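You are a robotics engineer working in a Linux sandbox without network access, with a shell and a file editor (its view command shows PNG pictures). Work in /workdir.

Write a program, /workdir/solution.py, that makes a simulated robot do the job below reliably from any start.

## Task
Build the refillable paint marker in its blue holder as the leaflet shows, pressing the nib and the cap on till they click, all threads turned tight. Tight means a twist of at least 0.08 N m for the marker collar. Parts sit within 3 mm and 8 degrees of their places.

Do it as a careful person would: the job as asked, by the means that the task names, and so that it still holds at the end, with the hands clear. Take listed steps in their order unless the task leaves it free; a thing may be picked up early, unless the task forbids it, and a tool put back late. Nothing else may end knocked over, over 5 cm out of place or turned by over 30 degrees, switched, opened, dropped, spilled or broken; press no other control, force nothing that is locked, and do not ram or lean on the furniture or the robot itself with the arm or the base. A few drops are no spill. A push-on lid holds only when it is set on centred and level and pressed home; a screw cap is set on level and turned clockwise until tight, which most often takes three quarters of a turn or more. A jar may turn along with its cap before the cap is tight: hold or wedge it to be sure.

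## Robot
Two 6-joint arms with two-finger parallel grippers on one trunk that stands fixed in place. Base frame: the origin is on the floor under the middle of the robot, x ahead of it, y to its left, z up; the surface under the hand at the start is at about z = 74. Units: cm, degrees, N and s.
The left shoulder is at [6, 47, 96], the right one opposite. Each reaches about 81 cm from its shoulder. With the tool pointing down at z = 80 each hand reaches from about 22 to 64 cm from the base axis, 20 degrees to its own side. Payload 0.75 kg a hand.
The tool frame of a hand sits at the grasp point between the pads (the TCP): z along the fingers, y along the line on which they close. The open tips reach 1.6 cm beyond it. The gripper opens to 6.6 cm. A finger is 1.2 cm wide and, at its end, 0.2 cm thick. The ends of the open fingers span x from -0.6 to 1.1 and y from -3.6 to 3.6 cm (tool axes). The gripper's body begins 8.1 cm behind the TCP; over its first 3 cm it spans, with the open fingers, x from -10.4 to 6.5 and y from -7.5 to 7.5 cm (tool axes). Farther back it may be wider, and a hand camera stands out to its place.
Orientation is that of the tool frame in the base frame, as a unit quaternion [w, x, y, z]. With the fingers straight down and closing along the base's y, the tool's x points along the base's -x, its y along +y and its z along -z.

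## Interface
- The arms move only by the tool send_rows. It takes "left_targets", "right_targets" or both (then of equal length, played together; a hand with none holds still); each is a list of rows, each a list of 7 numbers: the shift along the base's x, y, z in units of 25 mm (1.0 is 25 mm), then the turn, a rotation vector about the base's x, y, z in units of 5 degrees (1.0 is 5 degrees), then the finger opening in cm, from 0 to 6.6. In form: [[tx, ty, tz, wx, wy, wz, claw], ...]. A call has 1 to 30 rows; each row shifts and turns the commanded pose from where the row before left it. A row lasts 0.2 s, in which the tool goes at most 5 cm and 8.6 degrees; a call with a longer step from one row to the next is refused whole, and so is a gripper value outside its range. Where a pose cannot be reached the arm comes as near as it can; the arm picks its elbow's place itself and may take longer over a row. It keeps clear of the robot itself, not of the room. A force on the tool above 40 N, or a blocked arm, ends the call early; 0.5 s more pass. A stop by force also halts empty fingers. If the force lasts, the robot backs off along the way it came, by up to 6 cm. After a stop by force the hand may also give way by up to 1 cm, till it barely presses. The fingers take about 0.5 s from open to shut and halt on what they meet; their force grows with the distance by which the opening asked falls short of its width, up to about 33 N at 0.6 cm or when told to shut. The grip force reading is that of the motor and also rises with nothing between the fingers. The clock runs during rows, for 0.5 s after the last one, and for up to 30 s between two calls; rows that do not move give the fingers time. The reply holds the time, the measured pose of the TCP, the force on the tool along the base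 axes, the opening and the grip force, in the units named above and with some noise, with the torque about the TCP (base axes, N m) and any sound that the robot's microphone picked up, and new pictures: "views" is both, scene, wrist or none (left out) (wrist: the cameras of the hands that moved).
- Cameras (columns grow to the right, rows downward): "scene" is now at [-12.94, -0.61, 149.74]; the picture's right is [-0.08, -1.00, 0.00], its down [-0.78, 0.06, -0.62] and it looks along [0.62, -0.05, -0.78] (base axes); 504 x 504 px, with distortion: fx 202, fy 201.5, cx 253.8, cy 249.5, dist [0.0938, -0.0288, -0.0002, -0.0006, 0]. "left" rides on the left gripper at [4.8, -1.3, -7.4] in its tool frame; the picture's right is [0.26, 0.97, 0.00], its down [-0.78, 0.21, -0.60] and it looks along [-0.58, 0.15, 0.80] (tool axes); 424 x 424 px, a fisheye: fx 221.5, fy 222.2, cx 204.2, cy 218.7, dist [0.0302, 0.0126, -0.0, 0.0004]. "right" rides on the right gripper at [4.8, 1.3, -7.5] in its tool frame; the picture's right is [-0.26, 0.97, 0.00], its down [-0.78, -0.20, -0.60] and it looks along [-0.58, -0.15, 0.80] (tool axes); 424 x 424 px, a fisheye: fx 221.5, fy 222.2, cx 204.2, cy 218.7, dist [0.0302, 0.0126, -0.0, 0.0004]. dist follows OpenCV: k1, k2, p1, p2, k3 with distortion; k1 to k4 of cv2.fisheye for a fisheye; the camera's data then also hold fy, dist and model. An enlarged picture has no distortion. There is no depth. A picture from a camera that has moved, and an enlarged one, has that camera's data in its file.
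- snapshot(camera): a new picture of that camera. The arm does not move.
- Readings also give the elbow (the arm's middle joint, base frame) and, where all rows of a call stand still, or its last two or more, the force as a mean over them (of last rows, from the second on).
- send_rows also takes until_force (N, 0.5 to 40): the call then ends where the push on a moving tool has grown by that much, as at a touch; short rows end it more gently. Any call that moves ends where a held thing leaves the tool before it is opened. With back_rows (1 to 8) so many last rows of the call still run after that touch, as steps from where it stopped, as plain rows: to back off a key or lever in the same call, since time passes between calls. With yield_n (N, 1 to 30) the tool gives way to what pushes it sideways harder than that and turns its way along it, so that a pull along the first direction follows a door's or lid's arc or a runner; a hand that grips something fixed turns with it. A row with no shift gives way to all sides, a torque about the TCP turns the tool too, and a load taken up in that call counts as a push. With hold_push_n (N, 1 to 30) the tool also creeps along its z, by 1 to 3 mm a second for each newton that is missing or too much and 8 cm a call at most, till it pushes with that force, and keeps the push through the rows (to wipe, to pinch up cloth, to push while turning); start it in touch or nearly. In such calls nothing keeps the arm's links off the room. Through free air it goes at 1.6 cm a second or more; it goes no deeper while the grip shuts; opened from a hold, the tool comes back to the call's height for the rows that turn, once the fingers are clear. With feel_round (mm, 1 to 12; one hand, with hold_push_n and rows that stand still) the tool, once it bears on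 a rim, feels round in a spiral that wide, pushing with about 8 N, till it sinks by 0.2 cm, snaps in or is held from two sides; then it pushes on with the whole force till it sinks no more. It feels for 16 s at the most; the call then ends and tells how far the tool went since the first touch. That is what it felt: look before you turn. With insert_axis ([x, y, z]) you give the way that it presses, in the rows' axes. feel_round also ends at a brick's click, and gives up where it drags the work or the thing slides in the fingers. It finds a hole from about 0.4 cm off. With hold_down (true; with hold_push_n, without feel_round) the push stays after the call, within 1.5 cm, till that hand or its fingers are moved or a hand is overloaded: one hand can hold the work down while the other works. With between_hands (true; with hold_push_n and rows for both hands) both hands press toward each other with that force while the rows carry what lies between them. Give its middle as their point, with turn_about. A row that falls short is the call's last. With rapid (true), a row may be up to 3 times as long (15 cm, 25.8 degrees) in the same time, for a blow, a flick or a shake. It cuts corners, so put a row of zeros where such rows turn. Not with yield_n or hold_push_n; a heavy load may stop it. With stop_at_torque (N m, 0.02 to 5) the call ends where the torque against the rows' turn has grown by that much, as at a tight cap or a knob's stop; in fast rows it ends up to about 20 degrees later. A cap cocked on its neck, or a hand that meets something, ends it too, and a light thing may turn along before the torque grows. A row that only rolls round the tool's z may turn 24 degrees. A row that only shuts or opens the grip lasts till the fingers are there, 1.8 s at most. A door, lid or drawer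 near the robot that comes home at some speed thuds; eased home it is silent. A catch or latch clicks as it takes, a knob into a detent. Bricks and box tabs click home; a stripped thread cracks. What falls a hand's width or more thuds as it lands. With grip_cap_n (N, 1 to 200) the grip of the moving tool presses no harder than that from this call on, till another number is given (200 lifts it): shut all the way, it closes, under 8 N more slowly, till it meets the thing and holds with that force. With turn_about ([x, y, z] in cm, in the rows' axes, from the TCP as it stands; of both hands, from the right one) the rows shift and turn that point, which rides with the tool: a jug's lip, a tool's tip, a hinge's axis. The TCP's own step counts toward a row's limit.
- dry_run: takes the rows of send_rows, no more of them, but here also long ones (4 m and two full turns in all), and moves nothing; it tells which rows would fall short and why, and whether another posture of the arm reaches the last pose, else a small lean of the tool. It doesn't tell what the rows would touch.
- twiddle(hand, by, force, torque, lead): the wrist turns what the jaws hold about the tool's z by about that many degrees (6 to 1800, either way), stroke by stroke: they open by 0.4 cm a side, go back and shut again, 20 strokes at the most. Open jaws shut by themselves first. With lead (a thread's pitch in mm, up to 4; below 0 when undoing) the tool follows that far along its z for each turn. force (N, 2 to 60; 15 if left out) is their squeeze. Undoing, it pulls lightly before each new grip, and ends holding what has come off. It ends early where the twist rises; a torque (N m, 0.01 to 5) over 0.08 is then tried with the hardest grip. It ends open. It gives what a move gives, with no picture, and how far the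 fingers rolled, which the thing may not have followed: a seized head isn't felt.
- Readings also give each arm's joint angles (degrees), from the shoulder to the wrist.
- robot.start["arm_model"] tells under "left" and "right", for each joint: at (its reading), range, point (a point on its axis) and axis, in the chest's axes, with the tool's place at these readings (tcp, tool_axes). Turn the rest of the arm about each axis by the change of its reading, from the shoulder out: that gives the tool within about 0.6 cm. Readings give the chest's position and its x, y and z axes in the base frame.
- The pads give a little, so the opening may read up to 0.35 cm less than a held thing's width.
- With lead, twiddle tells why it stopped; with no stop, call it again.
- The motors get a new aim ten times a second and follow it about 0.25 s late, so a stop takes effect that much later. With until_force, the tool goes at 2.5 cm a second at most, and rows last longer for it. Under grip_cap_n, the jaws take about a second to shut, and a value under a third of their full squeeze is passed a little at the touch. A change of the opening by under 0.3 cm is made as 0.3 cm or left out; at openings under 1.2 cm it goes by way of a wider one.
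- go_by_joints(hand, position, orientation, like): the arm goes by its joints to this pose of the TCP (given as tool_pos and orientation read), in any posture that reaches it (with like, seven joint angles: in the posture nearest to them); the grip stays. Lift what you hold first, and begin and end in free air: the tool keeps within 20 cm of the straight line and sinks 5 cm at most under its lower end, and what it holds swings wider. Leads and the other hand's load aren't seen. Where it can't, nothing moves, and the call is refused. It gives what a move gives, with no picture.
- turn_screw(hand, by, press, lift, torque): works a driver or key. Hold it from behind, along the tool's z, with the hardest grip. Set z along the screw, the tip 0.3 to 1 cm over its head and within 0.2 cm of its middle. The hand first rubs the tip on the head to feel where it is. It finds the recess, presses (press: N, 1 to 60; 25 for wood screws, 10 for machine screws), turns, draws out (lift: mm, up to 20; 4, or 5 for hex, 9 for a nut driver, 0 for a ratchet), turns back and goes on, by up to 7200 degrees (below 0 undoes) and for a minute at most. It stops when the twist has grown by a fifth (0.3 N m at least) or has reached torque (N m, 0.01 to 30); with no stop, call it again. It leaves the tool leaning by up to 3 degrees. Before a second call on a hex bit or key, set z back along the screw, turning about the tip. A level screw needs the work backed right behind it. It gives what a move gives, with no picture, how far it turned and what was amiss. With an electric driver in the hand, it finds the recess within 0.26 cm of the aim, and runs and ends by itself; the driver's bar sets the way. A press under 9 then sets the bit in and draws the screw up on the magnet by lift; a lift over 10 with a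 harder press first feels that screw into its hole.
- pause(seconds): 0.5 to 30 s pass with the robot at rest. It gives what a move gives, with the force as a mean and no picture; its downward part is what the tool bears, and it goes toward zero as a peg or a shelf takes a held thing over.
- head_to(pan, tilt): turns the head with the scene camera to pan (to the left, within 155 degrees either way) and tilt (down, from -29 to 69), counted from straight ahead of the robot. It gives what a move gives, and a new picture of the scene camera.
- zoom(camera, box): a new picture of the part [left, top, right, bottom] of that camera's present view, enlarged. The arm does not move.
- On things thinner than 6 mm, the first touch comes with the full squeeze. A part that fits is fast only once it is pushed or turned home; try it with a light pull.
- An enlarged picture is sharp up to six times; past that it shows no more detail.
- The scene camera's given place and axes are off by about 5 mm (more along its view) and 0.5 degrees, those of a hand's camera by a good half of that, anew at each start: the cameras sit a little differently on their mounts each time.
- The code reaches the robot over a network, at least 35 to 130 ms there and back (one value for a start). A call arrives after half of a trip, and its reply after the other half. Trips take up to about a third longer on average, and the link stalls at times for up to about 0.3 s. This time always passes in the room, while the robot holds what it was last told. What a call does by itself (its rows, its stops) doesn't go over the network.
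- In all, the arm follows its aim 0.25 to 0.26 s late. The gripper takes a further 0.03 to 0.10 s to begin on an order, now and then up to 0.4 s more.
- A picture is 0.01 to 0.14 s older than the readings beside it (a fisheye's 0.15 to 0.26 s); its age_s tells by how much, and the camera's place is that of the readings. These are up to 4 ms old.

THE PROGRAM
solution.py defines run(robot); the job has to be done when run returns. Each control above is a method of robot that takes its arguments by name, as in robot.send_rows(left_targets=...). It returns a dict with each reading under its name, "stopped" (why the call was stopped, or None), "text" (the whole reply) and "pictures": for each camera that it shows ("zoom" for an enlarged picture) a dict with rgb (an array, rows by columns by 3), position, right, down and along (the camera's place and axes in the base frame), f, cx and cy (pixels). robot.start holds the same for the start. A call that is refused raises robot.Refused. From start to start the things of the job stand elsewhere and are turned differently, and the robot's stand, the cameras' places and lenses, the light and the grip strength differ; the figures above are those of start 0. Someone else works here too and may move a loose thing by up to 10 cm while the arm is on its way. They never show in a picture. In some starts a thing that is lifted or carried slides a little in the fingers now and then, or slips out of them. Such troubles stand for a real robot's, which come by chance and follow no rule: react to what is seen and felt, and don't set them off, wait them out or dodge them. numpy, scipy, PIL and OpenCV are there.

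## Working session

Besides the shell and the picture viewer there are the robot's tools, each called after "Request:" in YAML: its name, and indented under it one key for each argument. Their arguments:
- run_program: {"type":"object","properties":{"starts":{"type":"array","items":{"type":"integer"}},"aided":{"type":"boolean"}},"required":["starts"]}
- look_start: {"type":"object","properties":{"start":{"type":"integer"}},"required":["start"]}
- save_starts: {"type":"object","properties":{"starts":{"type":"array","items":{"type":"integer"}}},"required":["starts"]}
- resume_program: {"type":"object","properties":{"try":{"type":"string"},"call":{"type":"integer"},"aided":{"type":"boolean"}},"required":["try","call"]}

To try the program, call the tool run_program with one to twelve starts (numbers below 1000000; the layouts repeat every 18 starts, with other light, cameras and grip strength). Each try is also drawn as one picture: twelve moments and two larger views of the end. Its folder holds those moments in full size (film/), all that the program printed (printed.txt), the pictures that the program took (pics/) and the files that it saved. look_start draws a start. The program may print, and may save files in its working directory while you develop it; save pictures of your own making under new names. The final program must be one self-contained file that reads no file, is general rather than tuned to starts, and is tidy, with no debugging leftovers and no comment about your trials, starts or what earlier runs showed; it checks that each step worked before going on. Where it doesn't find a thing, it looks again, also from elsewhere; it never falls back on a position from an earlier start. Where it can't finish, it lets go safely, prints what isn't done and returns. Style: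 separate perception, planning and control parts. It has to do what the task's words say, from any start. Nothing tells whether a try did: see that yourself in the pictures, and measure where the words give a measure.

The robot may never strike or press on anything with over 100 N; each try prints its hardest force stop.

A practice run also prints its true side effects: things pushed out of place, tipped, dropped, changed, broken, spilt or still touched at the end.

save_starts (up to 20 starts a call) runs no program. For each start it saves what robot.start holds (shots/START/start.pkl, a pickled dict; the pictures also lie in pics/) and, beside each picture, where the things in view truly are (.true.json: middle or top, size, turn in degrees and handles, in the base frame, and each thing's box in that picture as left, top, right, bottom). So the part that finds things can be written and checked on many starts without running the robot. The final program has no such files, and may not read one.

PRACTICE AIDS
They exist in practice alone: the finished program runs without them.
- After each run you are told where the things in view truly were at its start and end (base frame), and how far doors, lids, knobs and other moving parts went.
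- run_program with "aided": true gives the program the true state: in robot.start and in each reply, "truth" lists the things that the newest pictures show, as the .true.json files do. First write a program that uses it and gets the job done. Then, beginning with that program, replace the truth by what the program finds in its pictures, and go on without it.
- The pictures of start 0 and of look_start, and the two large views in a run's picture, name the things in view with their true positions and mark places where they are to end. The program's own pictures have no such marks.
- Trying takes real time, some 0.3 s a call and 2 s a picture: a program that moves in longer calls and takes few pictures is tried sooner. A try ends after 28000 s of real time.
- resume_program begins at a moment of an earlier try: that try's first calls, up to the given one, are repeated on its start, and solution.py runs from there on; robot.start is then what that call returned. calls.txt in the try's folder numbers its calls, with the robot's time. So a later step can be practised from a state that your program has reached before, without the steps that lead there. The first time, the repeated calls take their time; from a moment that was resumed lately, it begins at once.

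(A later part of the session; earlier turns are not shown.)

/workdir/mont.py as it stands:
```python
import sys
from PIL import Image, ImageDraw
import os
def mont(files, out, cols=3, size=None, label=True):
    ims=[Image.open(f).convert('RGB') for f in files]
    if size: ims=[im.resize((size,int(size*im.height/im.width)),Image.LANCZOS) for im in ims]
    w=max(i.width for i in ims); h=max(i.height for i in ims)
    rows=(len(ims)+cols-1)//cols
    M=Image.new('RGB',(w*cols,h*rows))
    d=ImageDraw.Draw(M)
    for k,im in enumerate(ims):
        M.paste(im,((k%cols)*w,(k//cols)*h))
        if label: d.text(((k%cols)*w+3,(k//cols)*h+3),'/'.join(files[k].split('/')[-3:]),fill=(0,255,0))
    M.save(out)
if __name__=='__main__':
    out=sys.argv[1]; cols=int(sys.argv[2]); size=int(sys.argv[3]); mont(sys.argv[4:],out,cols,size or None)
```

```bash
cd /workdir; cat runs/003_start0/printed.txt | cut -c1-330
```

```text
/workdir/runs/003_start0 ['.link', 'solution.py', 'printed.txt', 'pics'] True 2
 [0 0 0] read [ 34.46 -23.57 101.19] err [-0.02 -0.02  0.01] rot [-0.11  0.11  0.  ] F [-1.7, -1.0, -1.3] M [0.07, -0.13, 0.02] [39.5, 3.0, 0.0, 95.6, 0.0, 82.3, 39.3] 0.8 None
clock: 0.8
left_tool_pos: [27.96, 7.12, 104.44]
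left_orientation: [-0.004, 0.002, 1.0, 0.007]
left_wrist_force: [0.2, -0.8, 1.7]
left_mean force: [0.28, -0.83, 0.02]
left_moment: [0.06, -0.04, -0.03]
left_gripper_width: 6.6
left_gripper_force: 0.1
left_joint angles: [61.1, 20.2, 0.0, 65.4, 0.1, 95.3, 60.9]
left_elbow: [13.69, 33.1, 122.09]
right_tool_pos: [34.46, -23.57, 101.19]
right_orientation: [-0.006, -0.001, 1.0, -0.005]
right_wrist_force: [-1.7, -1.0, -1.3]
right_mean force: [-1.81, -1.24, -1.27]
right_moment: [0.07, -0.13, 0.02]
right_gripper_width: 6.6
right_gripper_force: 0.0
right_joint angles: [39.5, 3.0, 0.0, 95.6, 0.0, 82.3, 39.3]
right_elbow: [11.8, -42.22, 125.59]
right joints allow a turn about the tool's z of: [130.0, -210.0]
chest position: [0.0, -0.0, 95.98]
chest axes: [[1.0, 0.0, 0.0], [0.0, 1.0, 0.0], [0.0, 0.0, 1.0]]
head pan, tilt: [-4.5, 51.4]
dict_keys(['stopped', 'text', 'clock', 'left_tool_pos', 'left_orientation', 'left_wrist_force', 'left_mean force', 'left_moment', 'left_gripper_width', 'left_gripper_force', 'left_joint angles', 'left_elbow', 'right_tool_pos', 'right_orientation', 'right_wrist_force', 'right_mean force', 'right_moment', 'right_gripper_width', 'r
 [0 0 0] read [ 34.46 -23.57 101.2 ] err [-0.02 -0.02  0.02] rot [-0.11  0.11  0.  ] F [-2.4, -1.4, -0.7] M [0.03, -0.12, -0.02] [39.5, 3.0, 0.0, 95.6, 0.0, 82.4, 39.3] 2.4 None
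 [  8   5 -10] read [ 42.01 -18.79  91.07] err [-0.47 -0.24 -0.11] rot [-0.23  0.46  0.11] F [-5.4, -3.2, -0.6] M [-0.12, 0.14, 0.04] [38.1, 24.4, 0.0, 84.7, 0.0, 72.1, 37.9] 5.0 None
 [0 0 0] read [ 42.05 -18.77  91.07] err [-0.43 -0.22 -0.11] rot [-0.23  0.34 -0.  ] F [-3.6, -2.6, -0.9] M [-0.1, 0.14, 0.01] [38.1, 24.5, 0.0, 84.6, 0.0, 72.1, 37.9] 5.9 None
 [0 0 0] read [ 42.06 -18.72  91.09] err [-0.42 -0.17 -0.09] rot [-0.23  0.34 -0.  ] F [-3.8, -3.1, 0.5] M [-0.11, 0.11, 0.01] [38.1, 24.5, 0.0, 84.5, 0.0, 72.1, 37.9] 7.5 None
 [0.1 0.  0. ] read [ 42.16 -18.7   91.1 ] err [-0.42 -0.15 -0.08] rot [-0.11  0.23  0.11] F [-4.6, -2.8, 0.5] M [-0.02, 0.01, -0.02] [38.0, 24.6, 0.0, 84.3, 0.0, 72.1, 37.8] 8.3 None
 [0.1 0.  0. ] read [ 42.28 -18.65  91.11] err [-0.4  -0.1  -0.07] rot [0.   0.12 0.11] F [-5.7, -4.4, -1.6] M [0.03, -0.07, 0.01] [38.0, 24.8, 0.0, 84.1, 0.0, 72.1, 37.8] 9.1 None
 [0.1 0.  0. ] read [ 42.44 -18.67  91.1 ] err [-0.34 -0.12 -0.08] rot [0. 0. 0.] F [-5.3, -3.6, -1.2] M [0.01, -0.08, 0.02] [37.8, 24.9, 0.0, 83.8, 0.0, 72.1, 37.7] 9.9 None
 [0.1 0.  0. ] read [ 42.49 -18.68  91.1 ] err [-0.39 -0.13 -0.08] rot [0. 0. 0.] F [-6.0, -3.3, -1.4] M [0.05, -0.08, 0.01] [37.8, 24.9, 0.0, 83.8, 0.0, 72.1, 37.6] 10.8 None
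 [0.1 0.  0. ] read [ 42.62 -18.62  91.11] err [-0.36 -0.07 -0.07] rot [0.12 0.   0.11] F [-5.4, -3.6, -1.1] M [0.1, -0.16, 0.03] [37.8, 25.1, 0.0, 83.4, 0.0, 72.2, 37.5] 11.8 None
 [0.1 0.  0. ] read [ 42.71 -18.65  91.11] err [-0.37 -0.1  -0.07] rot [ 0.11  0.   -0.  ] F [-6.3, -3.2, -1.3] M [0.08, -0.12, -0.01] [37.7, 25.3, 0.0, 83.3, 0.0, 72.2, 37.5] 12.7 None
 [0.1 0.  0. ] read [ 42.82 -18.64  91.09] err [-0.36 -0.09 -0.09] rot [ 0.11  0.   -0.  ] F [-6.6, -3.5, -0.3] M [0.07, -0.17, 0.0] [37.6, 25.4, 0.0, 83.0, 0.0, 72.3, 37.4] 13.5 None
 [0.1 0.  0. ] read [ 42.87 -18.63  91.12] err [-0.41 -0.08 -0.06] rot [ 0.11  0.   -0.  ] F [-5.0, -3.4, -1.2] M [0.1, -0.15, -0.03] [37.6, 25.5, 0.0, 82.8, 0.0, 72.4, 37.4] 14.3 None
 [0.1 0.  0. ] read [ 42.99 -18.64  91.1 ] err [-0.39 -0.09 -0.08] rot [0.12 0.   0.11] F [-4.7, -3.8, -1.6] M [0.05, -0.1, 0.01] [37.5, 25.7, 0.0, 82.5, 0.0, 72.5, 37.3] 15.1 None
 [0.1 0.  0. ] read [ 43.09 -18.6   91.02] err [-0.39 -0.05 -0.16] rot [0.12 0.   0.11] F [-5.9, -4.4, 0.4] M [0.11, -0.14, -0.01] [37.4, 25.9, 0.0, 82.3, 0.0, 72.5, 37.2] 16.0 None
 [-0.1  0.   0. ] read [ 43.1  -18.6   91.03] err [-0.28 -0.05 -0.15] rot [0.12 0.   0.11] F [-4.7, -4.1, -0.1] M [0.1, -0.12, -0.02] [37.4, 25.9, 0.0, 82.3, 0.0, 72.5, 37.2] 16.8 None
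 [-0.1  0.   0. ] read [ 43.11 -18.59  91.03] err [-0.17 -0.04 -0.15] rot [0.12 0.   0.11] F [-2.7, -2.3, -0.7] M [0.01, -0.07, 0.0] [37.4, 25.9, 0.0, 82.2, 0.0, 72.6, 37.2] 17.6 None
 [-0.1  0.   0. ] read [ 43.11 -18.59  91.03] err [-0.07 -0.04 -0.15] rot [ 0.11  0.   -0.  ] F [2.7, 2.3, 1.3] M [-0.12, 0.07, -0.02] [37.4, 25.9, 0.0, 82.2, 0.0, 72.6, 37.2] 18.4 None
 [-0.1  0.   0. ] read [ 43.1  -18.6   91.01] err [ 0.02 -0.05 -0.17] rot [ 0.11  0.   -0.  ] F [2.3, 1.5, 0.9] M [-0.07, 0.05, -0.03] [37.4, 25.9, 0.0, 82.3, 0.1, 72.6, 37.2] 19.2 None
 [-0.1  0.   0. ] read [ 42.99 -18.67  90.9 ] err [ 0.01 -0.12 -0.28] rot [-0.11  0.23 -0.  ] F [4.3, 2.1, 0.6] M [-0.13, 0.1, 0.03] [37.4, 25.9, 0.0, 82.5, 0.1, 72.5, 37.2] 20.1 None
 [-0.1  0.   0. ] read [ 42.96 -18.71  90.85] err [ 0.08 -0.16 -0.33] rot [-0.11  0.34 -0.  ] F [4.2, 2.2, 0.9] M [-0.09, 0.09, 0.03] [37.4, 25.9, 0.0, 82.6, 0.1, 72.5, 37.2] 20.9 None
 [-0.1  0.   0. ] read [ 42.92 -18.7   90.77] err [ 0.14 -0.15 -0.41] rot [-0.11  0.34 -0.  ] F [5.1, 2.9, 0.9] M [-0.11, 0.16, 0.0] [37.5, 25.9, 0.0, 82.8, 0.1, 72.4, 37.3] 21.8 None
 [-0.1  0.   0. ] read [ 42.74 -18.76  90.59] err [ 0.06 -0.21 -0.59] rot [-0.34  0.57 -0.  ] F [5.1, 3.6, 1.1] M [-0.11, 0.17, -0.02] [37.5, 25.9, 0.0, 83.2, 0.1, 72.3, 37.4] 22.6 None
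 [-0.1  0.   0. ] read [ 42.64 -18.78  90.54] err [ 0.06 -0.23 -0.64] rot [-0.46  0.57  0.  ] F [5.4, 4.4, 0.4] M [-0.11, 0.17, -0.01] [37.6, 25.9, 0.0, 83.4, 0.1, 72.3, 37.4] 23.4 None
 [-0.1  0.   0. ] read [ 42.55 -18.8   90.4 ] err [ 0.07 -0.25 -0.78] rot [-0.57  0.69  0.  ] F [6.4, 4.2, 0.7] M [-0.11, 0.12, 0.02] [37.7, 25.9, 0.0, 83.6, 0.1, 72.2, 37.5] 24.2 None
 [0.  0.1 0. ] read [ 42.52 -18.77  90.41] err [ 0.04 -0.32 -0.77] rot [-0.57  0.69  0.  ] F [4.1, 3.3, -0.6] M [-0.06, 0.07, 0.01] [37.7, 25.9, 0.0, 83.6, 0.1, 72.1, 37.5] 25.1 None
 [0.  0.1 0. ] read [ 42.4  -18.62  90.4 ] err [-0.08 -0.27 -0.78] rot [-0.57  0.69  0.  ] F [2.3, 1.0, 0.1] M [-0.09, 0.11, 0.03] [37.9, 25.9, 0.0, 83.7, 0.1, 72.1, 37.7] 25.9 None
 [0.  0.1 0. ] read [ 42.36 -18.57  90.41] err [-0.12 -0.32 -0.77] rot [-0.46  0.69 -0.  ] F [0.5, 0.7, -1.4] M [-0.01, 0.0, 0.03] [38.0, 25.8, 0.0, 83.6, 0.1, 72.1, 37.8] 26.7 None
 [0.  0.1 0. ] read [ 42.34 -18.51  90.43] err [-0.14 -0.36 -0.75] rot [-0.46  0.57  0.  ] F [0.1, 0.0, -1.2] M [0.01, 0.02, 0.01] [38.1, 25.8, 0.0, 83.6, 0.1, 72.1, 37.9] 27.5 None
 [0.  0.1 0. ] read [ 42.23 -18.36  90.46] err [-0.25 -0.31 -0.72] rot [-0.46  0.57  0.11] F [-1.7, -0.9, -2.0] M [0.05, -0.06, -0.05] [38.3, 25.8, 0.0, 83.6, 0.1, 72.1, 38.1] 28.4 None
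 [0.  0.1 0. ] read [ 42.24 -18.35  90.49] err [-0.24 -0.4  -0.69] rot [-0.46  0.57  0.  ] F [-2.2, -1.2, -2.8] M [0.05, -0.1, 0.01] [38.3, 25.8, 0.0, 83.6, 0.1, 72.1, 38.1] 29.2 None
 [0.  0.1 0. ] read [ 42.3  -18.24  90.59] err [-0.18 -0.39 -0.59] rot [-0.34  0.46  0.11] F [-3.1, -2.8, -2.1] M [0.12, -0.12, 0.0] [38.4, 25.8, 0.0, 83.3, 0.1, 72.2, 38.2] 30.0 None
 [0.  0.1 0. ] read [ 42.34 -18.09  90.77] err [-0.14 -0.34 -0.41] rot [-0.23  0.34  0.11] F [-3.4, -3.2, -1.7] M [0.08, -0.12, 0.02] [38.5, 25.8, 0.0, 83.0, 0.1, 72.3, 38.3] 30.8 None
 [0.  0.1 0. ] read [ 42.29 -18.01  90.79] err [-0.19 -0.36 -0.39] rot [-0.23  0.34  0.11] F [-3.2, -3.3, -2.3] M [0.08, -0.1, 0.0] [38.6, 25.8, 0.0, 82.9, 0.1, 72.4, 38.3] 31.6 None
 [0.  0.1 0. ] read [ 42.31 -17.86  90.87] err [-0.17 -0.31 -0.31] rot [-0.11  0.23  0.11] F [-3.6, -4.0, -1.1] M [0.07, -0.17, 0.01] [38.7, 25.8, 0.0, 82.7, 0.1, 72.4, 38.4] 32.5 None
 [ 0.  -0.1  0. ] read [ 42.32 -17.85  90.88] err [-0.16 -0.2  -0.3 ] rot [0.   0.12 0.11] F [-4.4, -3.4, -1.0] M [0.1, -0.1, 0.03] [38.7, 25.8, 0.0, 82.7, 0.1, 72.4, 38.4] 33.3 None
 [ 0.  -0.1  0. ] read [ 42.33 -17.84  90.89] err [-0.15 -0.09 -0.29] rot [0.   0.12 0.11] F [1.3, 0.3, 0.7] M [-0.05, 0.07, 0.0] [38.7, 25.8, 0.0, 82.7, 0.1, 72.4, 38.4] 34.1 None
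 [ 0.  -0.1  0. ] read [ 42.32 -17.84  90.89] err [-0.16  0.01 -0.29] rot [0.   0.12 0.11] F [1.4, 1.4, -0.3] M [-0.06, 0.0, -0.01] [38.7, 25.8, 0.0, 82.7, 0.1, 72.4, 38.4] 35.1 None
 [ 0.  -0.1  0. ] read [ 42.33 -17.86  90.88] err [-0.15  0.09 -0.3 ] rot [0.   0.12 0.11] F [1.4, 2.3, -0.3] M [0.0, -0.01, 0.01] [38.7, 25.8, 0.0, 82.7, 0.1, 72.4, 38.4] 35.9 None
 [ 0.  -0.1  0. ] read [ 42.33 -17.87  90.88] err [-0.15  0.18 -0.3 ] rot [-0.11  0.23  0.11] F [2.1, 1.3, -1.0] M [0.02, 0.05, 0.03] [38.7, 25.8, 0.0, 82.7, 0.1, 72.4, 38.4] 36.7 None
 [ 0.  -0.1  0. ] read [ 42.39 -17.98  90.89] err [-0.09  0.17 -0.29] rot [-0.11  0.23  0.11] F [3.6, 2.7, 1.7] M [-0.07, 0.03, 0.0] [38.5, 25.8, 0.0, 82.7, 0.1, 72.4, 38.3] 37.5 None
 [ 0.  -0.1  0. ] read [ 42.29 -18.09  90.76] err [-0.19  0.16 -0.42] rot [-0.23  0.46  0.11] F [4.0, 3.7, -0.2] M [-0.1, 0.14, -0.02] [38.5, 25.8, 0.0, 83.0, 0.1, 72.4, 38.2] 38.4 None
 [ 0.  -0.1  0. ] read [ 42.3  -18.23  90.65] err [-0.18  0.12 -0.53] rot [-0.34  0.57  0.11] F [5.3, 3.8, 0.6] M [-0.14, 0.12, -0.01] [38.4, 25.8, 0.0, 83.3, 0.1, 72.3, 38.1] 39.2 None
 [ 0.  -0.1  0. ] read [ 42.28 -18.39  90.53] err [-0.2   0.06 -0.65] rot [-0.46  0.69  0.11] F [5.9, 4.7, 0.3] M [-0.12, 0.14, 0.01] [38.2, 25.8, 0.0, 83.5, 0.1, 72.2, 38.0] 40.0 None
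 [ 0.  -0.1  0. ] read [ 42.29 -18.42  90.52] err [-0.19  0.13 -0.66] rot [-0.46  0.69  0.11] F [5.2, 3.6, -0.1] M [-0.06, 0.1, -0.03] [38.2, 25.8, 0.0, 83.6, 0.1, 72.1, 37.9] 40.8 None
 [0.  0.  0.1] read [ 42.3  -18.46  90.49] err [-0.18  0.09 -0.79] rot [-0.46  0.69  0.11] F [4.6, 4.2, -0.1] M [-0.03, 0.08, 0.03] [38.1, 25.8, 0.0, 83.6, 0.1, 72.1, 37.9] 41.7 None
 [0.  0.  0.1] read [ 42.29 -18.47  90.5 ] err [-0.19  0.08 -0.88] rot [-0.46  0.69  0.11] F [2.7, 2.4, -1.0] M [0.08, -0.12, 0.0] [38.1, 25.7, 0.0, 83.7, 0.1, 72.1, 37.9] 42.5 None
 [0.  0.  0.1] read [ 42.26 -18.5   90.51] err [-0.22  0.05 -0.97] rot [-0.57  0.69  0.  ] F [2.3, 2.1, -1.8] M [0.09, -0.12, -0.04] [38.1, 25.7, 0.0, 83.7, 0.1, 72.3, 37.9] 43.4 None
 [0.  0.  0.1] read [ 42.26 -18.51  90.53] err [-0.22  0.04 -1.05] rot [-0.57  0.69  0.  ] F [3.5, 2.5, -1.7] M [0.09, -0.1, -0.01] [38.1, 25.7, 0.0, 83.7, 0.1, 72.3, 37.9] 44.2 None
 [0.  0.  0.1] read [ 42.21 -18.54  90.55] err [-0.27  0.01 -1.13] rot [-0.57  0.8  -0.  ] F [3.5, 2.5, -2.2] M [0.09, -0.13, -0.01] [38.1, 25.7, 0.0, 83.7, 0.1, 72.4, 37.9] 45.0 None
 [0.  0.  0.1] read [ 42.19 -18.61  90.59] err [-0.29 -0.06 -1.19] rot [-0.69  0.92 -0.  ] F [1.2, 2.2, -2.5] M [0.09, -0.14, -0.01] [38.1, 25.7, 0.0, 83.7, 0.1, 72.6, 37.9] 45.8 None
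 [0.  0.  0.1] read [ 42.15 -18.64  90.64] err [-0.33 -0.09 -1.24] rot [-0.69  1.03 -0.  ] F [1.2, 1.9, -4.2] M [0.1, -0.17, -0.05] [38.1, 25.6, 0.0, 83.6, 0.1, 72.8, 37.9] 46.7 None
 [0.  0.  0.1] read [ 42.14 -18.61  90.68] err [-0.34 -0.06 -1.3 ] rot [-0.69  1.03 -0.  ] F [2.1, 2.0, -3.2] M [0.08, -0.11, 0.01] [38.1, 25.5, 0.0, 83.6, 0.1, 72.9, 37.9] 47.5 None
 [0.  0.  0.1] read [ 42.12 -18.64  90.81] err [-0.36 -0.09 -1.27] rot [-0.69  1.03 -0.  ] F [1.5, 0.7, -2.4] M [0.13, -0.15, -0.04] [38.1, 25.4, 0.0, 83.6, 0.1, 73.0, 37.9] 48.3 None
 [0.  0.  0.1] read [ 42.09 -18.68  90.88] err [-0.39 -0.13 -1.3 ] rot [-0.8   1.14 -0.  ] F [0.4, -0.4, -3.3] M [0.08, -0.11, -0.03] [38.1, 25.4, 0.0, 83.4, 0.1, 73.3, 37.9] 49.1 None
 [ 0.   0.  -0.1] read [ 42.11 -18.67  90.92] err [-0.37 -0.12 -1.16] rot [-0.8   1.14 -0.  ] F [1.2, 0.9, -3.2] M [0.0, -0.07, 0.03] [38.1, 25.4, 0.0, 83.4, 0.1, 73.3, 37.9] 50.0 None
 [ 0.   0.  -0.1] read [ 42.12 -18.65  90.97] err [-0.36 -0.1  -1.01] rot [-0.8   1.03 -0.  ] F [1.2, 1.8, -0.4] M [-0.1, 0.1, 0.0] [38.1, 25.4, 0.0, 83.4, 0.1, 73.3, 37.9] 50.8 None
 [ 0.   0.  -0.1] read [ 42.14 -18.64  90.99] err [-0.34 -0.09 -0.89] rot [-0.8   1.03 -0.  ] F [1.7, 1.5, -1.1] M [-0.08, 0.13, 0.01] [38.1, 25.4, 0.0, 83.3, 0.1, 73.3, 37.9] 51.6 None
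 [ 0.   0.  -0.1] read [ 42.19 -18.63  91.  ] err [-0.29 -0.08 -0.78] rot [-0.69  0.92 -0.  ] F [2.3, 1.7, -0.6] M [-0.1, 0.11, -0.02] [38.1, 25.3, 0.0, 83.3, 0.1, 73.2, 37.9] 52.6 None
 [ 0.   0.  -0.1] read [ 42.24 -18.6   91.01] err [-0.24 -0.05 -0.67] rot [-0.57  0.69  0.  ] F [2.6, 2.5, -0.3] M [-0.1, 0.14, 0.02] [38.1, 25.3, 0.0, 83.3, 0.1, 73.0, 37.9] 53.4 None
 [ 0.   0.  -0.1] read [ 42.29 -18.54  90.99] err [-0.19  0.01 -0.59] rot [-0.46  0.69 -0.  ] F [3.8, 2.1, 0.6] M [-0.12, 0.11, 0.02] [38.1, 25.3, 0.0, 83.3, 0.1, 72.8, 37.9] 54.2 None
 [ 0.   0.  -0.1] read [ 42.32 -18.52  90.99] err [-0.16  0.03 -0.49] rot [-0.34  0.57 -0.  ] F [4.9, 3.6, -0.6] M [-0.12, 0.15, -0.03] [38.1, 25.3, 0.0, 83.4, 0.1, 72.7, 37.9] 55.0 None
 [ 0.   0.  -0.1] read [ 42.36 -18.51  91.01] err [-0.12  0.04 -0.37] rot [-0.23  0.46 -0.  ] F [4.1, 3.1, 0.8] M [-0.09, 0.14, -0.02] [38.1, 25.3, 0.0, 83.4, 0.1, 72.6, 37.9] 55.9 None
 [ 0.   0.  -0.1] read [ 42.35 -18.53  90.91] err [-0.13  0.02 -0.37] rot [-0.23  0.34 -0.  ] F [4.2, 3.6, 1.3] M [-0.08, 0.09, 0.03] [38.1, 25.3, 0.0, 83.6, 0.1, 72.3, 37.9] 56.7 None
 [ 0.   0.  -0.1] read [ 42.36 -18.53  90.87] err [-0.12  0.02 -0.31] rot [-0.11  0.34 -0.  ] F [4.2, 2.3, 1.0] M [-0.14, 0.12, 0.01] [38.1, 25.3, 0.0, 83.7, 0.1, 72.2, 37.9] 57.5 None
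{'stopped': None, 'text': 'right hand would fall short: row 1 (row 1: the arm is stretched; short by 16.0 cm and 0.0 degrees; no clear posture reaches the last pose from here)', 'right hand would fall short': 'row 1 (row 1: the arm is stretched; short by 16.0 cm and 0.0 degrees; no clear posture reaches the last pose from here)'
clock: 59.2
left_tool_pos: [27.95, 7.14, 104.41]
left_orientation: [-0.005, 0.002, 1.0, 0.007]
left_wrist_force: [0.3, 0.5, -0.2]
left_mean force: [0.08, -0.08, -0.04]
left_moment: [-0.02, -0.01, 0.01]
left_gripper_width: 6.6
left_gripper_force: 0.0
left_joint angles: [61.1, 20.1, 0.0, 65.5, 0.2, 95.3, 60.9]
left_elbow: [13.69, 33.1, 122.09]
right_tool_pos: [42.33, -18.51, 90.84]
right_orientation: [-0.008, -0.001, 1.0, -0.005]
right_wrist_force: [3.4, 2.7, 0.0]
right_mean force: [3.68, 2.88, 0.87]
right_moment: [-0.09, 0.13, 0.01]
right_gripper_width: 6.6
right_gripper_force: 0.0
right_joint angles: [38.1, 25.3, 0.0, 83.7, 0.1, 72.1, 37.9]
right_elbow: [20.3, -35.8, 120.6]
chest position: [0.0, -0.0, 95.98]
chest axes: [[1.0, 0.0, 0.0], [0.0, 1.0, 0.0], [0.0, 0.0, 1.0]]
head pan, tilt: [-4.5, 51.4]
```

```bash
cd /workdir && mkdir -p dev && cat > dev/kin.py <<'EOF'
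import numpy as np
from scipy.spatial.transform import Rotation as Rot
SH={'left':np.array([6.,47.,96.]),'right':np.array([6.,-47.,96.])}
SG={'left':np.array([-1,1,1,-1,1,-1.]),'right':np.ones(6)}
def Rz(a): c,s=np.cos(np.radians(a)),np.sin(np.radians(a)); return np.array([[c,-s,0],[s,c,0],[0,0,1.]])
def Ry(a): c,s=np.cos(np.radians(a)),np.sin(np.radians(a)); return np.array([[c,0,s],[0,1,0],[-s,0,c]])
def Rx(a): c,s=np.cos(np.radians(a)),np.sin(np.radians(a)); return np.array([[1,0,0],[0,c,-s],[0,s,c]])
def rq(q): return Rot.from_quat([q[1],q[2],q[3],q[0]]).as_matrix()
def rv(R): return np.degrees(Rot.from_matrix(R).as_rotvec())
def vr(v): return Rot.from_rotvec(np.radians(v)).as_matrix()
UP=np.array([5.955,0,30.]); FA=30.; TL=19.97
def fk(side,q):
    R=Rz(q[0])@Ry(q[1]); e=SH[side]+R@UP
    R=R@Ry(q[2]); w=e+R[:,2]*FA
    R=R@Rz(q[3])@Ry(q[4])@Rz(q[5])
    return w+R[:,2]*TL,R,e
def ik(side,p,R):
    w=p-R[:,2]*TL-SH[side]
    q1=np.degrees(np.arctan2(w[1],w[0])); r=np.hypot(w[0],w[1]); d=np.hypot(r,w[2])
    L=np.hypot(UP[0],UP[2]); o=np.degrees(np.arctan2(UP[0],UP[2]))
    c=(d*d-L*L-FA*FA)/(2*L*FA)
    if abs(c)>1: return None
    b=np.arccos(c)
    q2=np.degrees(np.arctan2(r,w[2])-np.arctan2(FA*np.sin(b),L+FA*np.cos(b)))-o
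    q3=np.degrees(b)+o
    M=(Rz(q1)@Ry(q2+q3)).T@R
    return np.array([q1,q2,q3,np.degrees(np.arctan2(M[1,2],M[0,2])),np.degrees(np.arccos(np.clip(M[2,2],-1,1))),np.degrees(np.arctan2(M[2,1],-M[2,0]))])
def joints(side,r): return np.array(r[side+'_joint angles'])[[0,1,3,4,5,6]]*SG[side]
EOF
cat > dev/t1.py <<'EOF'
import sys; sys.path.insert(0,'/workdir/dev')
from kin import *
import pickle,json,cv2
from scipy.optimize import least_squares
np.set_printoptions(precision=2,suppress=True,linewidth=200)
def proj(c,P,dR=np.eye(3),dp=0):
    R=dR@np.array([c['right'],c['down'],c['along']]).T
    X=(P-np.array(c['position'])-dp)@R
    r=np.hypot(X[:,0],X[:,1]); th=np.arctan2(r,X[:,2]); k=c['dist']
    if c['model']=='fisheye': td=th*(1+k[0]*th**2+k[1]*th**4+k[2]*th**6+k[3]*th**8)
    else:
        t=np.tan(th); td=t*(1+k[0]*t**2+k[1]*t**4)
    return np.c_[c['cx']+c['f']*td*X[:,0]/r,c['cy']+c['fy']*td*X[:,1]/r]
for s in range(18):
    d=pickle.load(open(f'shots/{s}/start.pkl','rb'))
    out=f'{s:2d}'
    for side in ('left','right'):
        m=d['arm_model'][side]; q=np.array(m['at'])[[0,1,3,4,5,6]]*SG[side]
        p,R,e=fk(side,q)
        c=d['pictures'][side]
        Rc=np.array([c['right'],c['down'],c['along']]).T
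        if s<3: print(side,p-SH[side]*[0,0,1]-m['tcp'],rv(R@np.array(m['tool_axes'])),ik(side,p,R)-q,(c['position']-p)@R,(R.T@Rc).T.round(4).tolist(),c['f'],c['cx'],c['cy'],c['dist'])
        t=[x for x in json.load(open(f'shots/{s}/pics/000_{side}.true.json'))['things'] if 'box' in x and x['name'].split()[-1] in('ball','nib','ring','valve','collar','cap')]
        if len(t)<3: out+=' '*50; continue
        P=np.array([x['centre'] for x in t]); U=np.array([[(x['box'][0]+x['box'][2])/2,(x['box'][1]+x['box'][3])/2] for x in t])
        f=lambda v: np.r_[(proj(c,P,vr(v[:3]),v[3:])-U).ravel(),v[3:]*1.0]
        o=least_squares(f,np.zeros(6),loss='soft_l1')
        out+=f' {side} n{len(t)} rot(tool){o.x[:3]@R} dp {o.x[3:]} res {np.abs(o.fun).max():.1f}'
    print(out)
EOF
python3 dev/t1.py
```

```text
left [-0. -0.  0.] [-0.01  0.04 -0.05] [-0. -0.  0.  0. -0. -0.] [ 4.79 -1.33 -7.5 ] [[0.2573, 0.9664, -0.0003], [-0.7748, 0.2062, -0.5975], [-0.5774, 0.1539, 0.8019]] 221.5 204.2 218.7 [ 0.03  0.01 -0.    0.  ]
right [-0.01  0.    0.01] [-0.    0.05  0.04] [-0.  0. -0.  0.  0.  0.] [ 4.81  1.25 -7.52] [[-0.2565, 0.9666, -0.0005], [-0.7749, -0.2059, -0.5974], [-0.5776, -0.1528, 0.8019]] 221.5 204.2 218.7 [ 0.03  0.01 -0.    0.  ]
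 0 left n5 rot(tool)[-0.06 -3.94 -2.86] dp [-0.47 -1.03  0.22] res 1.0 right n5 rot(tool)[ 0.62  1.62 -0.43] dp [ 0.33 -0.07 -0.15] res 0.3
left [-0.01 -0.    0.  ] [-0.01  0.04 -0.05] [ 0. -0.  0.  0.  0.  0.] [ 4.8  -1.19 -7.54] [[0.2588, 0.966, -0.0008], [-0.7745, 0.2069, -0.598], [-0.5774, 0.1553, 0.8015]] 221.5 204.2 218.7 [ 0.03  0.01 -0.    0.  ]
right [-0.01  0.   -0.  ] [-0.    0.05  0.05] [ 0. -0.  0. -0. -0.  0.] [ 4.84  1.33 -7.52] [[-0.2554, 0.9668, -0.0016], [-0.775, -0.2058, -0.5976], [-0.5781, -0.1513, 0.8019]] 221.5 204.2 218.7 [ 0.03  0.01 -0.    0.  ]
 1 left n5 rot(tool)[ 1.1  -1.36 -0.47] dp [-0.11 -0.25 -0.51] res 0.5 right n6 rot(tool)[-0.46 -0.5  -1.63] dp [-0.13  0.   -0.16] res 4.2
left [-0.01  0.    0.01] [ 0.    0.05 -0.04] [-0. -0.  0.  0. -0.  0.] [ 4.81 -1.34 -7.54] [[0.2561, 0.9667, 0.0009], [-0.7747, 0.2059, -0.5979], [-0.5782, 0.1524, 0.8016]] 221.5 204.2 218.7 [ 0.03  0.01 -0.    0.  ]
right [-0.    0.    0.01] [0.   0.04 0.04] [ 0. -0. -0.  0.  0.  0.] [ 4.79  1.29 -7.51] [[-0.2575, 0.9663, 0.0002], [-0.7744, -0.2061, -0.5982], [-0.578, -0.1542, 0.8013]] 221.5 204.2 218.7 [ 0.03  0.01 -0.    0.  ]
 2 left n4 rot(tool)[3.03 0.45 3.95] dp [-0.38  0.5   0.28] res 1.2 right n5 rot(tool)[ 5.04 -3.48 -3.57] dp [ 0.04  0.63 -0.62] res 0.7
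 3 left n3 rot(tool)[ 0.74 -0.49  1.96] dp [ 0.05  0.05 -0.01] res 0.1 right n5 rot(tool)[-0.33 -2.04  2.78] dp [-0.4   0.48 -0.6 ] res 1.5
 4 left n5 rot(tool)[ 0.06  0.23 -1.32] dp [-0.26  0.11 -0.12] res 0.8 right n6 rot(tool)[ 2.64 -0.39 -3.25] dp [ 0.13 -0.15  0.17] res 0.4
 5 left n6 rot(tool)[-0.86 -0.94 -0.68] dp [ 0.04 -0.46 -0.52] res 1.7 right n5 rot(tool)[-2.38 -1.31  0.86] dp [ 0.19  0.47 -0.47] res 4.9
 6 left n6 rot(tool)[ 2.31 -0.83 -0.82] dp [-0.08 -0.36  0.15] res 8.7 right n5 rot(tool)[ 0.7  -3.66 -1.15] dp [-1.32 -0.09 -0.39] res 6.8
 7 left n6 rot(tool)[ 1.19 -0.46 -1.7 ] dp [-0.07 -0.19  0.68] res 0.7 right n6 rot(tool)[ 0.51  0.13 -0.98] dp [ 0.22  0.37 -0.2 ] res 1.3
 8 left n4 rot(tool)[-0.58  1.71 -2.64] dp [-0.01  0.1   0.29] res 0.5 right n5 rot(tool)[-1.62 -1.3  -1.03] dp [-0.49  0.36 -0.46] res 0.7
 9 left n6 rot(tool)[ 1.91 -2.54 -0.88] dp [-0.78 -0.43 -0.41] res 9.3 right n6 rot(tool)[-2.4   0.87  0.05] dp [ 0.08 -0.16  0.14] res 0.6
10 left n6 rot(tool)[-0.47 -1.1   0.29] dp [-0.25  0.12 -0.28] res 1.0 right n5 rot(tool)[-3.2  -3.47 -0.1 ] dp [-3.3  -0.32  0.  ] res 3.3
11 left n6 rot(tool)[ 2.64  0.52 -0.91] dp [-0.41  0.38 -0.14] res 0.7 right n5 rot(tool)[ 2.52 -3.54 -5.97] dp [ 0.19  0.24 -0.38] res 0.6
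12 left n6 rot(tool)[ 3.04 -1.28  0.  ] dp [-0.61 -0.22  0.29] res 1.2 right n4 rot(tool)[-1.02 -1.94 -4.42] dp [-0.38  0.59 -0.49] res 0.6
13 left n6 rot(tool)[-1.97 -0.28 -0.46] dp [-0.27  0.13 -0.32] res 0.5 right n6 rot(tool)[ 0.32 -0.83 -5.8 ] dp [-0.05  0.   -0.05] res 0.8
14 left n6 rot(tool)[ 1.24 -0.39 -1.81] dp [ 0.43  0.47 -0.71] res 1.1 right n5 rot(tool)[ 2.84 -4.21 -2.78] dp [ 0.14 -0.34 -0.91] res 0.9
15 left n6 rot(tool)[-0.71 -0.48 -0.41] dp [-0.11  0.02 -0.05] res 0.5 right n5 rot(tool)[-2.38 -0.59 -1.45] dp [-0.2  -0.03 -0.49] res 1.0
16 left n5 rot(tool)[4.87 2.35 0.19] dp [-0.15  0.27  0.63] res 0.6 right n6 rot(tool)[ 0.89  0.03 -2.53] dp [ 0.28  0.04 -0.55] res 1.0
17                                                   right n6 rot(tool)[-2.69 -0.51  2.15] dp [-0.25  0.97  0.52] res 1.3
```

```bash
cd /workdir && cat > dev/lib0.py <<'EOF'
import numpy as np, pickle, time
from kin import *
np.set_printoptions(precision=2,suppress=True,linewidth=200)
LOG=open('log.txt','a')
def log(*a): print(*a,file=LOG,flush=True)
def tool(yaw,tilt=0):
    "yaw: azimuth of the direction the camera looks toward; tilt: fingers lean that way"
    return Rz(yaw)@Ry(180-tilt)
class Hand:
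    def __init__(s,robot,side):
        s.robot=robot; s.side=side; s.r=robot.start
        s.p=np.array(s.r[side+'_tool_pos']); s.R=rq(s.r[side+'_orientation']); s.g=6.6
    def pose(s): return np.array(s.r[s.side+'_tool_pos']),rq(s.r[s.side+'_orientation'])
    def q(s): return ik(s.side,*s.pose())
    def qc(s): return ik(s.side,s.p,s.R)
    def go(s,p=None,R=None,g=None,step=2.5,astep=7,still=0,n=None,**kw):
        p=s.p if p is None else np.array(p,float); R=s.R if R is None else R
        if g is not None: s.g=g
        d=p-s.p; w=rv(R@s.R.T)
        n=n or int(max(1,np.ceil(np.linalg.norm(d)/step),np.ceil(np.linalg.norm(w)/astep)))
        rows=[[float(x) for x in np.r_[d/2.5/n,w/5/n,s.g]]]*n+[[0]*6+[s.g]]*still
        for k in range(0,len(rows),30):
            s.r=s.robot.send_rows(**{s.side+'_targets':rows[k:k+30]},**kw)
        s.p=p; s.R=R
        return s.r
    def goq(s,q,**kw):
        p,R,_=fk(s.side,q); return s.go(p,R,**kw)
def proj(c,P):
    R=np.array([c['right'],c['down'],c['along']]).T
    X=(np.atleast_2d(P)-np.array(c['position']))@R
    r=np.hypot(X[:,0],X[:,1])+1e-9; th=np.arctan2(r,X[:,2]); k=c.get('dist',np.zeros(5))
    if c.get('model')=='fisheye': td=th*(1+k[0]*th**2+k[1]*th**4+k[2]*th**6+k[3]*th**8)
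    else:
        t=np.tan(th); td=t*(1+k[0]*t**2+k[1]*t**4)
    return np.c_[c['cx']+c['f']*td*X[:,0]/r,c['cy']+c.get('fy',c['f'])*td*X[:,1]/r]
REC=[]
def rec(tag,r):
    REC.append((tag,r)); pickle.dump(REC,open('rec.pkl','wb'))
EOF
cat > solution.py <<'EOF'
import sys; sys.path.insert(0,'/workdir/dev')
from lib0 import *
def run(robot):
    t0=time.time()
    L=Hand(robot,'left'); H=Hand(robot,'right')
    L.go([30,32,105],tool(-30))
    for pose in [([44,-10,92],tool(44,0)),([49,0,90],tool(45,30))]:
        H.go(*pose)
        q0=H.qc()
        log('pose',q0)
        for o in [1.5,2,2.2,2.4,1.5,1,.5,0,-.5,-1,-1.5,-2,-2.2,-2.4,-1.5,-1,-.5,0,.5,1,1.5,2,0]:
            H.goq(q0+o*np.array([1,1,-1,1,1,1]))
            log(o,H.q()-q0,'lag',H.q()-H.qc(),H.r['right_wrist_force'])
    print('t',time.time()-t0); t0=time.time()
    c=robot.start['pictures']['scene']
    for k,(y,t) in enumerate([(0,0),(90,0),(90,45)]):
        H.go([35,-10,100],tool(y,t))
        u=proj(c,H.p-H.R[:,2]*7)[0]
        rec('grip',robot.zoom(camera='scene',box=[u[0]-45,u[1]-45,u[0]+45,u[1]+45]))
    H.go([35,-10,100],tool(0,0))
    for g in (6.6,3,1,0):
        H.go(g=g,still=3)
        log(g,H.r['right_gripper_width'],H.r['right_gripper_force'])
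        rec('full',robot.snapshot(camera='right'))
        if g<4: rec('fing',robot.zoom(camera='right',box=[120,120,300,300]))
    print('t',time.time()-t0)
EOF
```

```text
(no output)
```

Request:
run_program:
  starts: [0]

```text
start 0: the program ran to its end; ended at 66 s after 67 calls; force stops 0; side effects: none; picture: runs/004_start0/film.png
truly, at the start (base frame, cm): marker barrel middle [32.3, 14.5, 80.1], turned 68.0 degrees; mixing ball middle [32.5, 6.5, 76.8], turned 90.0 degrees; marker valve middle [51.7, 10.0, 77.2], turned 74.0 degrees; foam ring middle [50.9, -19.3, 75.6], turned -134.0 degrees; marker collar middle [30.1, -11.8, 77.4], turned -166.0 degrees; felt nib middle [36.9, -5.5, 76.8], turned 159.0 degrees; broad marker cap middle [44.2, -26.5, 78.0], turned 100.0 degrees; marker holder middle [44.5, -7.5, 77.1], turned -90.0 degrees; marker parts board middle [39.5, -7.5, 75.8], turned -90.0 degrees; marker leaflet middle [67.2, -11.3, 87.3], turned -91.0 degrees
truly, at the end (base frame, cm): marker barrel middle [32.3, 14.5, 80.1], turned 68.0 degrees; mixing ball middle [32.5, 6.5, 76.8], turned 90.0 degrees; marker valve middle [51.7, 10.0, 77.2], turned 74.0 degrees; marker collar middle [30.1, -11.8, 77.4], turned -166.0 degrees; felt nib middle [36.9, -5.5, 76.8], turned 159.0 degrees; broad marker cap middle [44.2, -26.5, 78.0], turned 100.0 degrees; marker holder middle [44.5, -7.5, 77.1], turned -90.0 degrees; marker parts board middle [39.5, -7.5, 75.8], turned -90.0 degrees; marker leaflet middle [67.2, -11.3, 87.3], turned -91.0 degrees
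t 37.64770269393921
t 23.49649715423584
```

```bash
cd /workdir && cat runs/004_start0/log.txt; ls runs/004_start0/pics/*.png; python3 mont.py tmp/m.png 4 480 $(ls runs/004_start0/pics/*.png | tail -n 10)
```

```text
pose [44.24 38.36 59.03 -0.   82.61  0.24]
1.5 [ 1.3   1.46 -0.96  1.7   1.39  1.05] lag [-0.2  -0.04  0.54  0.2  -0.11 -0.45] [-6.9, -5.9, -2.3]
2 [ 1.61  1.71 -0.88  2.32  1.29  1.27] lag [-0.39 -0.29  1.12  0.32 -0.71 -0.73] [-6.5, -7.6, -1.9]
2.2 [ 1.8   1.77 -1.    2.68  1.56  1.53] lag [-0.4  -0.43  1.2   0.48 -0.64 -0.67] [-6.5, -6.2, -1.0]
2.4 [ 1.93  1.9  -1.    2.78  1.63  1.65] lag [-0.47 -0.5   1.4   0.38 -0.77 -0.75] [-3.4, -4.1, -0.4]
1.5 [ 1.24  2.03 -1.23  2.39  1.8   1.11] lag [-0.26  0.53  0.27  0.89  0.3  -0.39] [-0.3, -1.0, 0.1]
1 [ 0.97  1.94 -1.04  1.58  1.3   0.93] lag [-0.03  0.94 -0.04  0.58  0.3  -0.07] [3.2, 3.4, 0.6]
0.5 [ 0.44  1.95 -0.29  1.    0.41  0.51] lag [-0.06  1.45  0.21  0.5  -0.09  0.01] [7.9, 7.7, -0.1]
0 [-0.17  1.69 -0.09  0.85  0.17 -0.08] lag [-0.17  1.69 -0.09  0.85  0.17 -0.08] [9.3, 7.4, 0.1]
-0.5 [-0.52  1.14  0.41  0.1  -0.36 -0.74] lag [-0.02  1.64 -0.09  0.6   0.14 -0.24] [7.6, 7.0, -0.2]
-1 [-1.25  0.76  0.67 -0.18 -0.62 -1.38] lag [-0.25  1.76 -0.33  0.82  0.38 -0.38] [7.6, 7.7, 0.2]
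-1.5 [-1.58 -0.03  1.56 -0.73 -1.5  -1.52] lag [-0.08  1.47  0.06  0.77 -0.   -0.02] [9.4, 7.9, 0.3]
-2 [-2.15 -0.28  1.76 -1.18 -1.66 -2.02] lag [-0.15  1.72 -0.24  0.82  0.34 -0.02] [7.4, 7.2, 0.3]
-2.2 [-2.3  -0.53  1.96 -1.3  -1.94 -2.4 ] lag [-0.1   1.67 -0.24  0.9   0.26 -0.2 ] [7.3, 6.6, 1.1]
-2.4 [-2.38 -0.82  2.36 -1.64 -2.3  -2.42] lag [ 0.02  1.58 -0.04  0.76  0.1  -0.02] [7.0, 6.4, 0.7]
-1.5 [-1.8  -0.85  2.36 -1.07 -1.73 -2.05] lag [-0.3   0.65  0.86  0.43 -0.23 -0.55] [-3.9, -2.6, -2.2]
-1 [-1.42 -0.89  1.9  -0.6  -1.27 -1.74] lag [-0.42  0.11  0.9   0.4  -0.27 -0.74] [-4.9, -4.4, -1.3]
-0.5 [-0.74 -0.85  1.78 -0.45 -1.13 -1.19] lag [-0.24 -0.35  1.28  0.05 -0.63 -0.69] [-5.3, -5.1, -1.2]
0 [-0.39 -0.47  1.34  0.34 -0.64 -0.34] lag [-0.39 -0.47  1.34  0.34 -0.64 -0.34] [-6.8, -5.6, -1.6]
0.5 [ 0.11  0.06  0.98  0.89 -0.41 -0.07] lag [-0.39 -0.44  1.48  0.39 -0.91 -0.57] [-6.4, -6.5, -0.8]
1 [0.73 0.73 0.07 1.21 0.56 0.53] lag [-0.27 -0.27  1.07  0.21 -0.44 -0.47] [-6.3, -7.1, -1.3]
1.5 [ 1.04  1.14 -0.38  1.97  0.9   0.74] lag [-0.46 -0.36  1.12  0.47 -0.6  -0.76] [-4.7, -5.2, 0.3]
2 [ 1.81  1.7  -0.92  2.17  1.53  1.6 ] lag [-0.19 -0.3   1.08  0.17 -0.47 -0.4 ] [-5.6, -5.3, -1.3]
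0 [-0.26  1.51  0.21  0.8  -0.06 -0.17] lag [-0.26  1.51  0.21  0.8  -0.06 -0.17] [6.9, 7.2, 0.2]
pose [48.02 42.15 61.25 -2.07 46.65  4.04]
1.5 [ 1.25  1.2  -0.12  2.33  1.03  0.17] lag [-0.25 -0.3   1.38  0.83 -0.47 -1.33] [-6.0, -6.2, -0.4]
2 [ 1.73  1.6  -0.44  2.39  1.1   1.41] lag [-0.27 -0.4   1.56  0.39 -0.9  -0.59] [-5.3, -6.2, -0.5]
2.2 [ 1.93  1.81 -0.53  2.49  1.14  1.71] lag [-0.27 -0.39  1.67  0.29 -1.06 -0.49] [-5.3, -5.9, 0.1]
2.4 [ 1.98  2.21 -1.21  2.82  2.02  1.76] lag [-0.42 -0.19  1.19  0.42 -0.38 -0.64] [-6.6, -8.3, -0.5]
1.5 [ 1.41  2.19 -1.1   2.31  1.33  0.75] lag [-0.09  0.69  0.4   0.81 -0.17 -0.75] [4.3, 4.0, -0.1]
1 [ 0.82  2.15 -0.48  2.02  0.65  0.04] lag [-0.18  1.15  0.52  1.02 -0.35 -0.96] [5.9, 6.2, 0.6]
0.5 [ 0.42  2.17 -0.49  1.45  0.69 -0.07] lag [-0.08  1.67  0.01  0.95  0.19 -0.57] [6.5, 7.4, -1.3]
0 [-0.11  1.84  0.09  1.04 -0.07 -0.59] lag [-0.11  1.84  0.09  1.04 -0.07 -0.59] [6.7, 8.4, -0.6]
-0.5 [-0.56  1.24  0.76  0.37 -0.7  -0.89] lag [-0.06  1.74  0.26  0.87 -0.2  -0.39] [7.6, 7.6, -0.7]
-1 [-1.16  0.67  1.39  0.19 -1.27 -2.08] lag [-0.16  1.67  0.39  1.19 -0.27 -1.08] [8.4, 7.8, -1.7]
-1.5 [-1.69  0.23  1.89 -0.19 -1.74 -2.44] lag [-0.19  1.73  0.39  1.31 -0.24 -0.94] [8.9, 8.5, -1.2]
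-2 [-2.23 -0.28  2.32 -0.87 -2.2  -2.92] lag [-0.23  1.72  0.32  1.13 -0.2  -0.92] [7.9, 7.3, -0.5]
-2.2 [-2.29 -0.54  2.65 -0.85 -2.51 -3.3 ] lag [-0.09  1.66  0.45  1.35 -0.31 -1.1 ] [6.9, 8.5, -0.9]
-2.4 [-2.61 -0.62  2.66 -0.99 -2.57 -3.66] lag [-0.21  1.78  0.26  1.41 -0.17 -1.26] [7.6, 7.4, -1.0]
-1.5 [-1.7  -0.75  2.75 -0.75 -2.34 -2.24] lag [-0.2   0.75  1.25  0.75 -0.84 -0.74] [0.1, -0.7, -1.6]
-1 [-1.39 -0.76  2.3  -0.48 -1.62 -2.05] lag [-0.39  0.24  1.3   0.52 -0.62 -1.05] [-4.4, -4.4, 0.2]
-0.5 [-0.92 -0.75  1.77  0.23 -0.96 -1.7 ] lag [-0.42 -0.25  1.27  0.73 -0.46 -1.2 ] [-5.5, -7.0, -0.5]
0 [-0.32 -0.36  1.48  0.77 -0.74 -1.17] lag [-0.32 -0.36  1.48  0.77 -0.74 -1.17] [-4.9, -6.9, 0.1]
0.5 [ 0.18  0.11  1.09  0.99 -0.38 -0.63] lag [-0.32 -0.39  1.59  0.49 -0.88 -1.13] [-5.4, -5.8, 0.5]
1 [ 0.75  0.55  0.79  1.49 -0.02  0.52] lag [-0.25 -0.45  1.79  0.49 -1.02 -0.48] [-6.8, -6.7, -0.7]
1.5 [ 1.32  1.22 -0.13  1.76  0.91  0.88] lag [-0.18 -0.28  1.37  0.26 -0.59 -0.62] [-5.6, -6.6, 0.0]
2 [ 1.66  1.75 -0.54  2.84  1.14  1.11] lag [-0.34 -0.25  1.46  0.84 -0.86 -0.89] [-5.0, -7.6, -0.1]
0 [-0.21  1.75  0.01  1.13  0.22 -0.59] lag [-0.21  1.75  0.01  1.13  0.22 -0.59] [6.0, 7.0, -0.8]
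6.6 6.6 0.2
3 3.0 0.0
1 0.99 0.1
0 0.0 25.6
runs/004_start0/pics/000_left.png
runs/004_start0/pics/000_right.png
runs/004_start0/pics/000_scene.png
runs/004_start0/pics/060_zoom.png
runs/004_start0/pics/062_zoom.png
runs/004_start0/pics/065_zoom.png
runs/004_start0/pics/069_right.png
runs/004_start0/pics/071_right.png
runs/004_start0/pics/072_zoom.png
runs/004_start0/pics/074_right.png
runs/004_start0/pics/075_zoom.png
runs/004_start0/pics/078_right.png
runs/004_start0/pics/079_zoom.png
```

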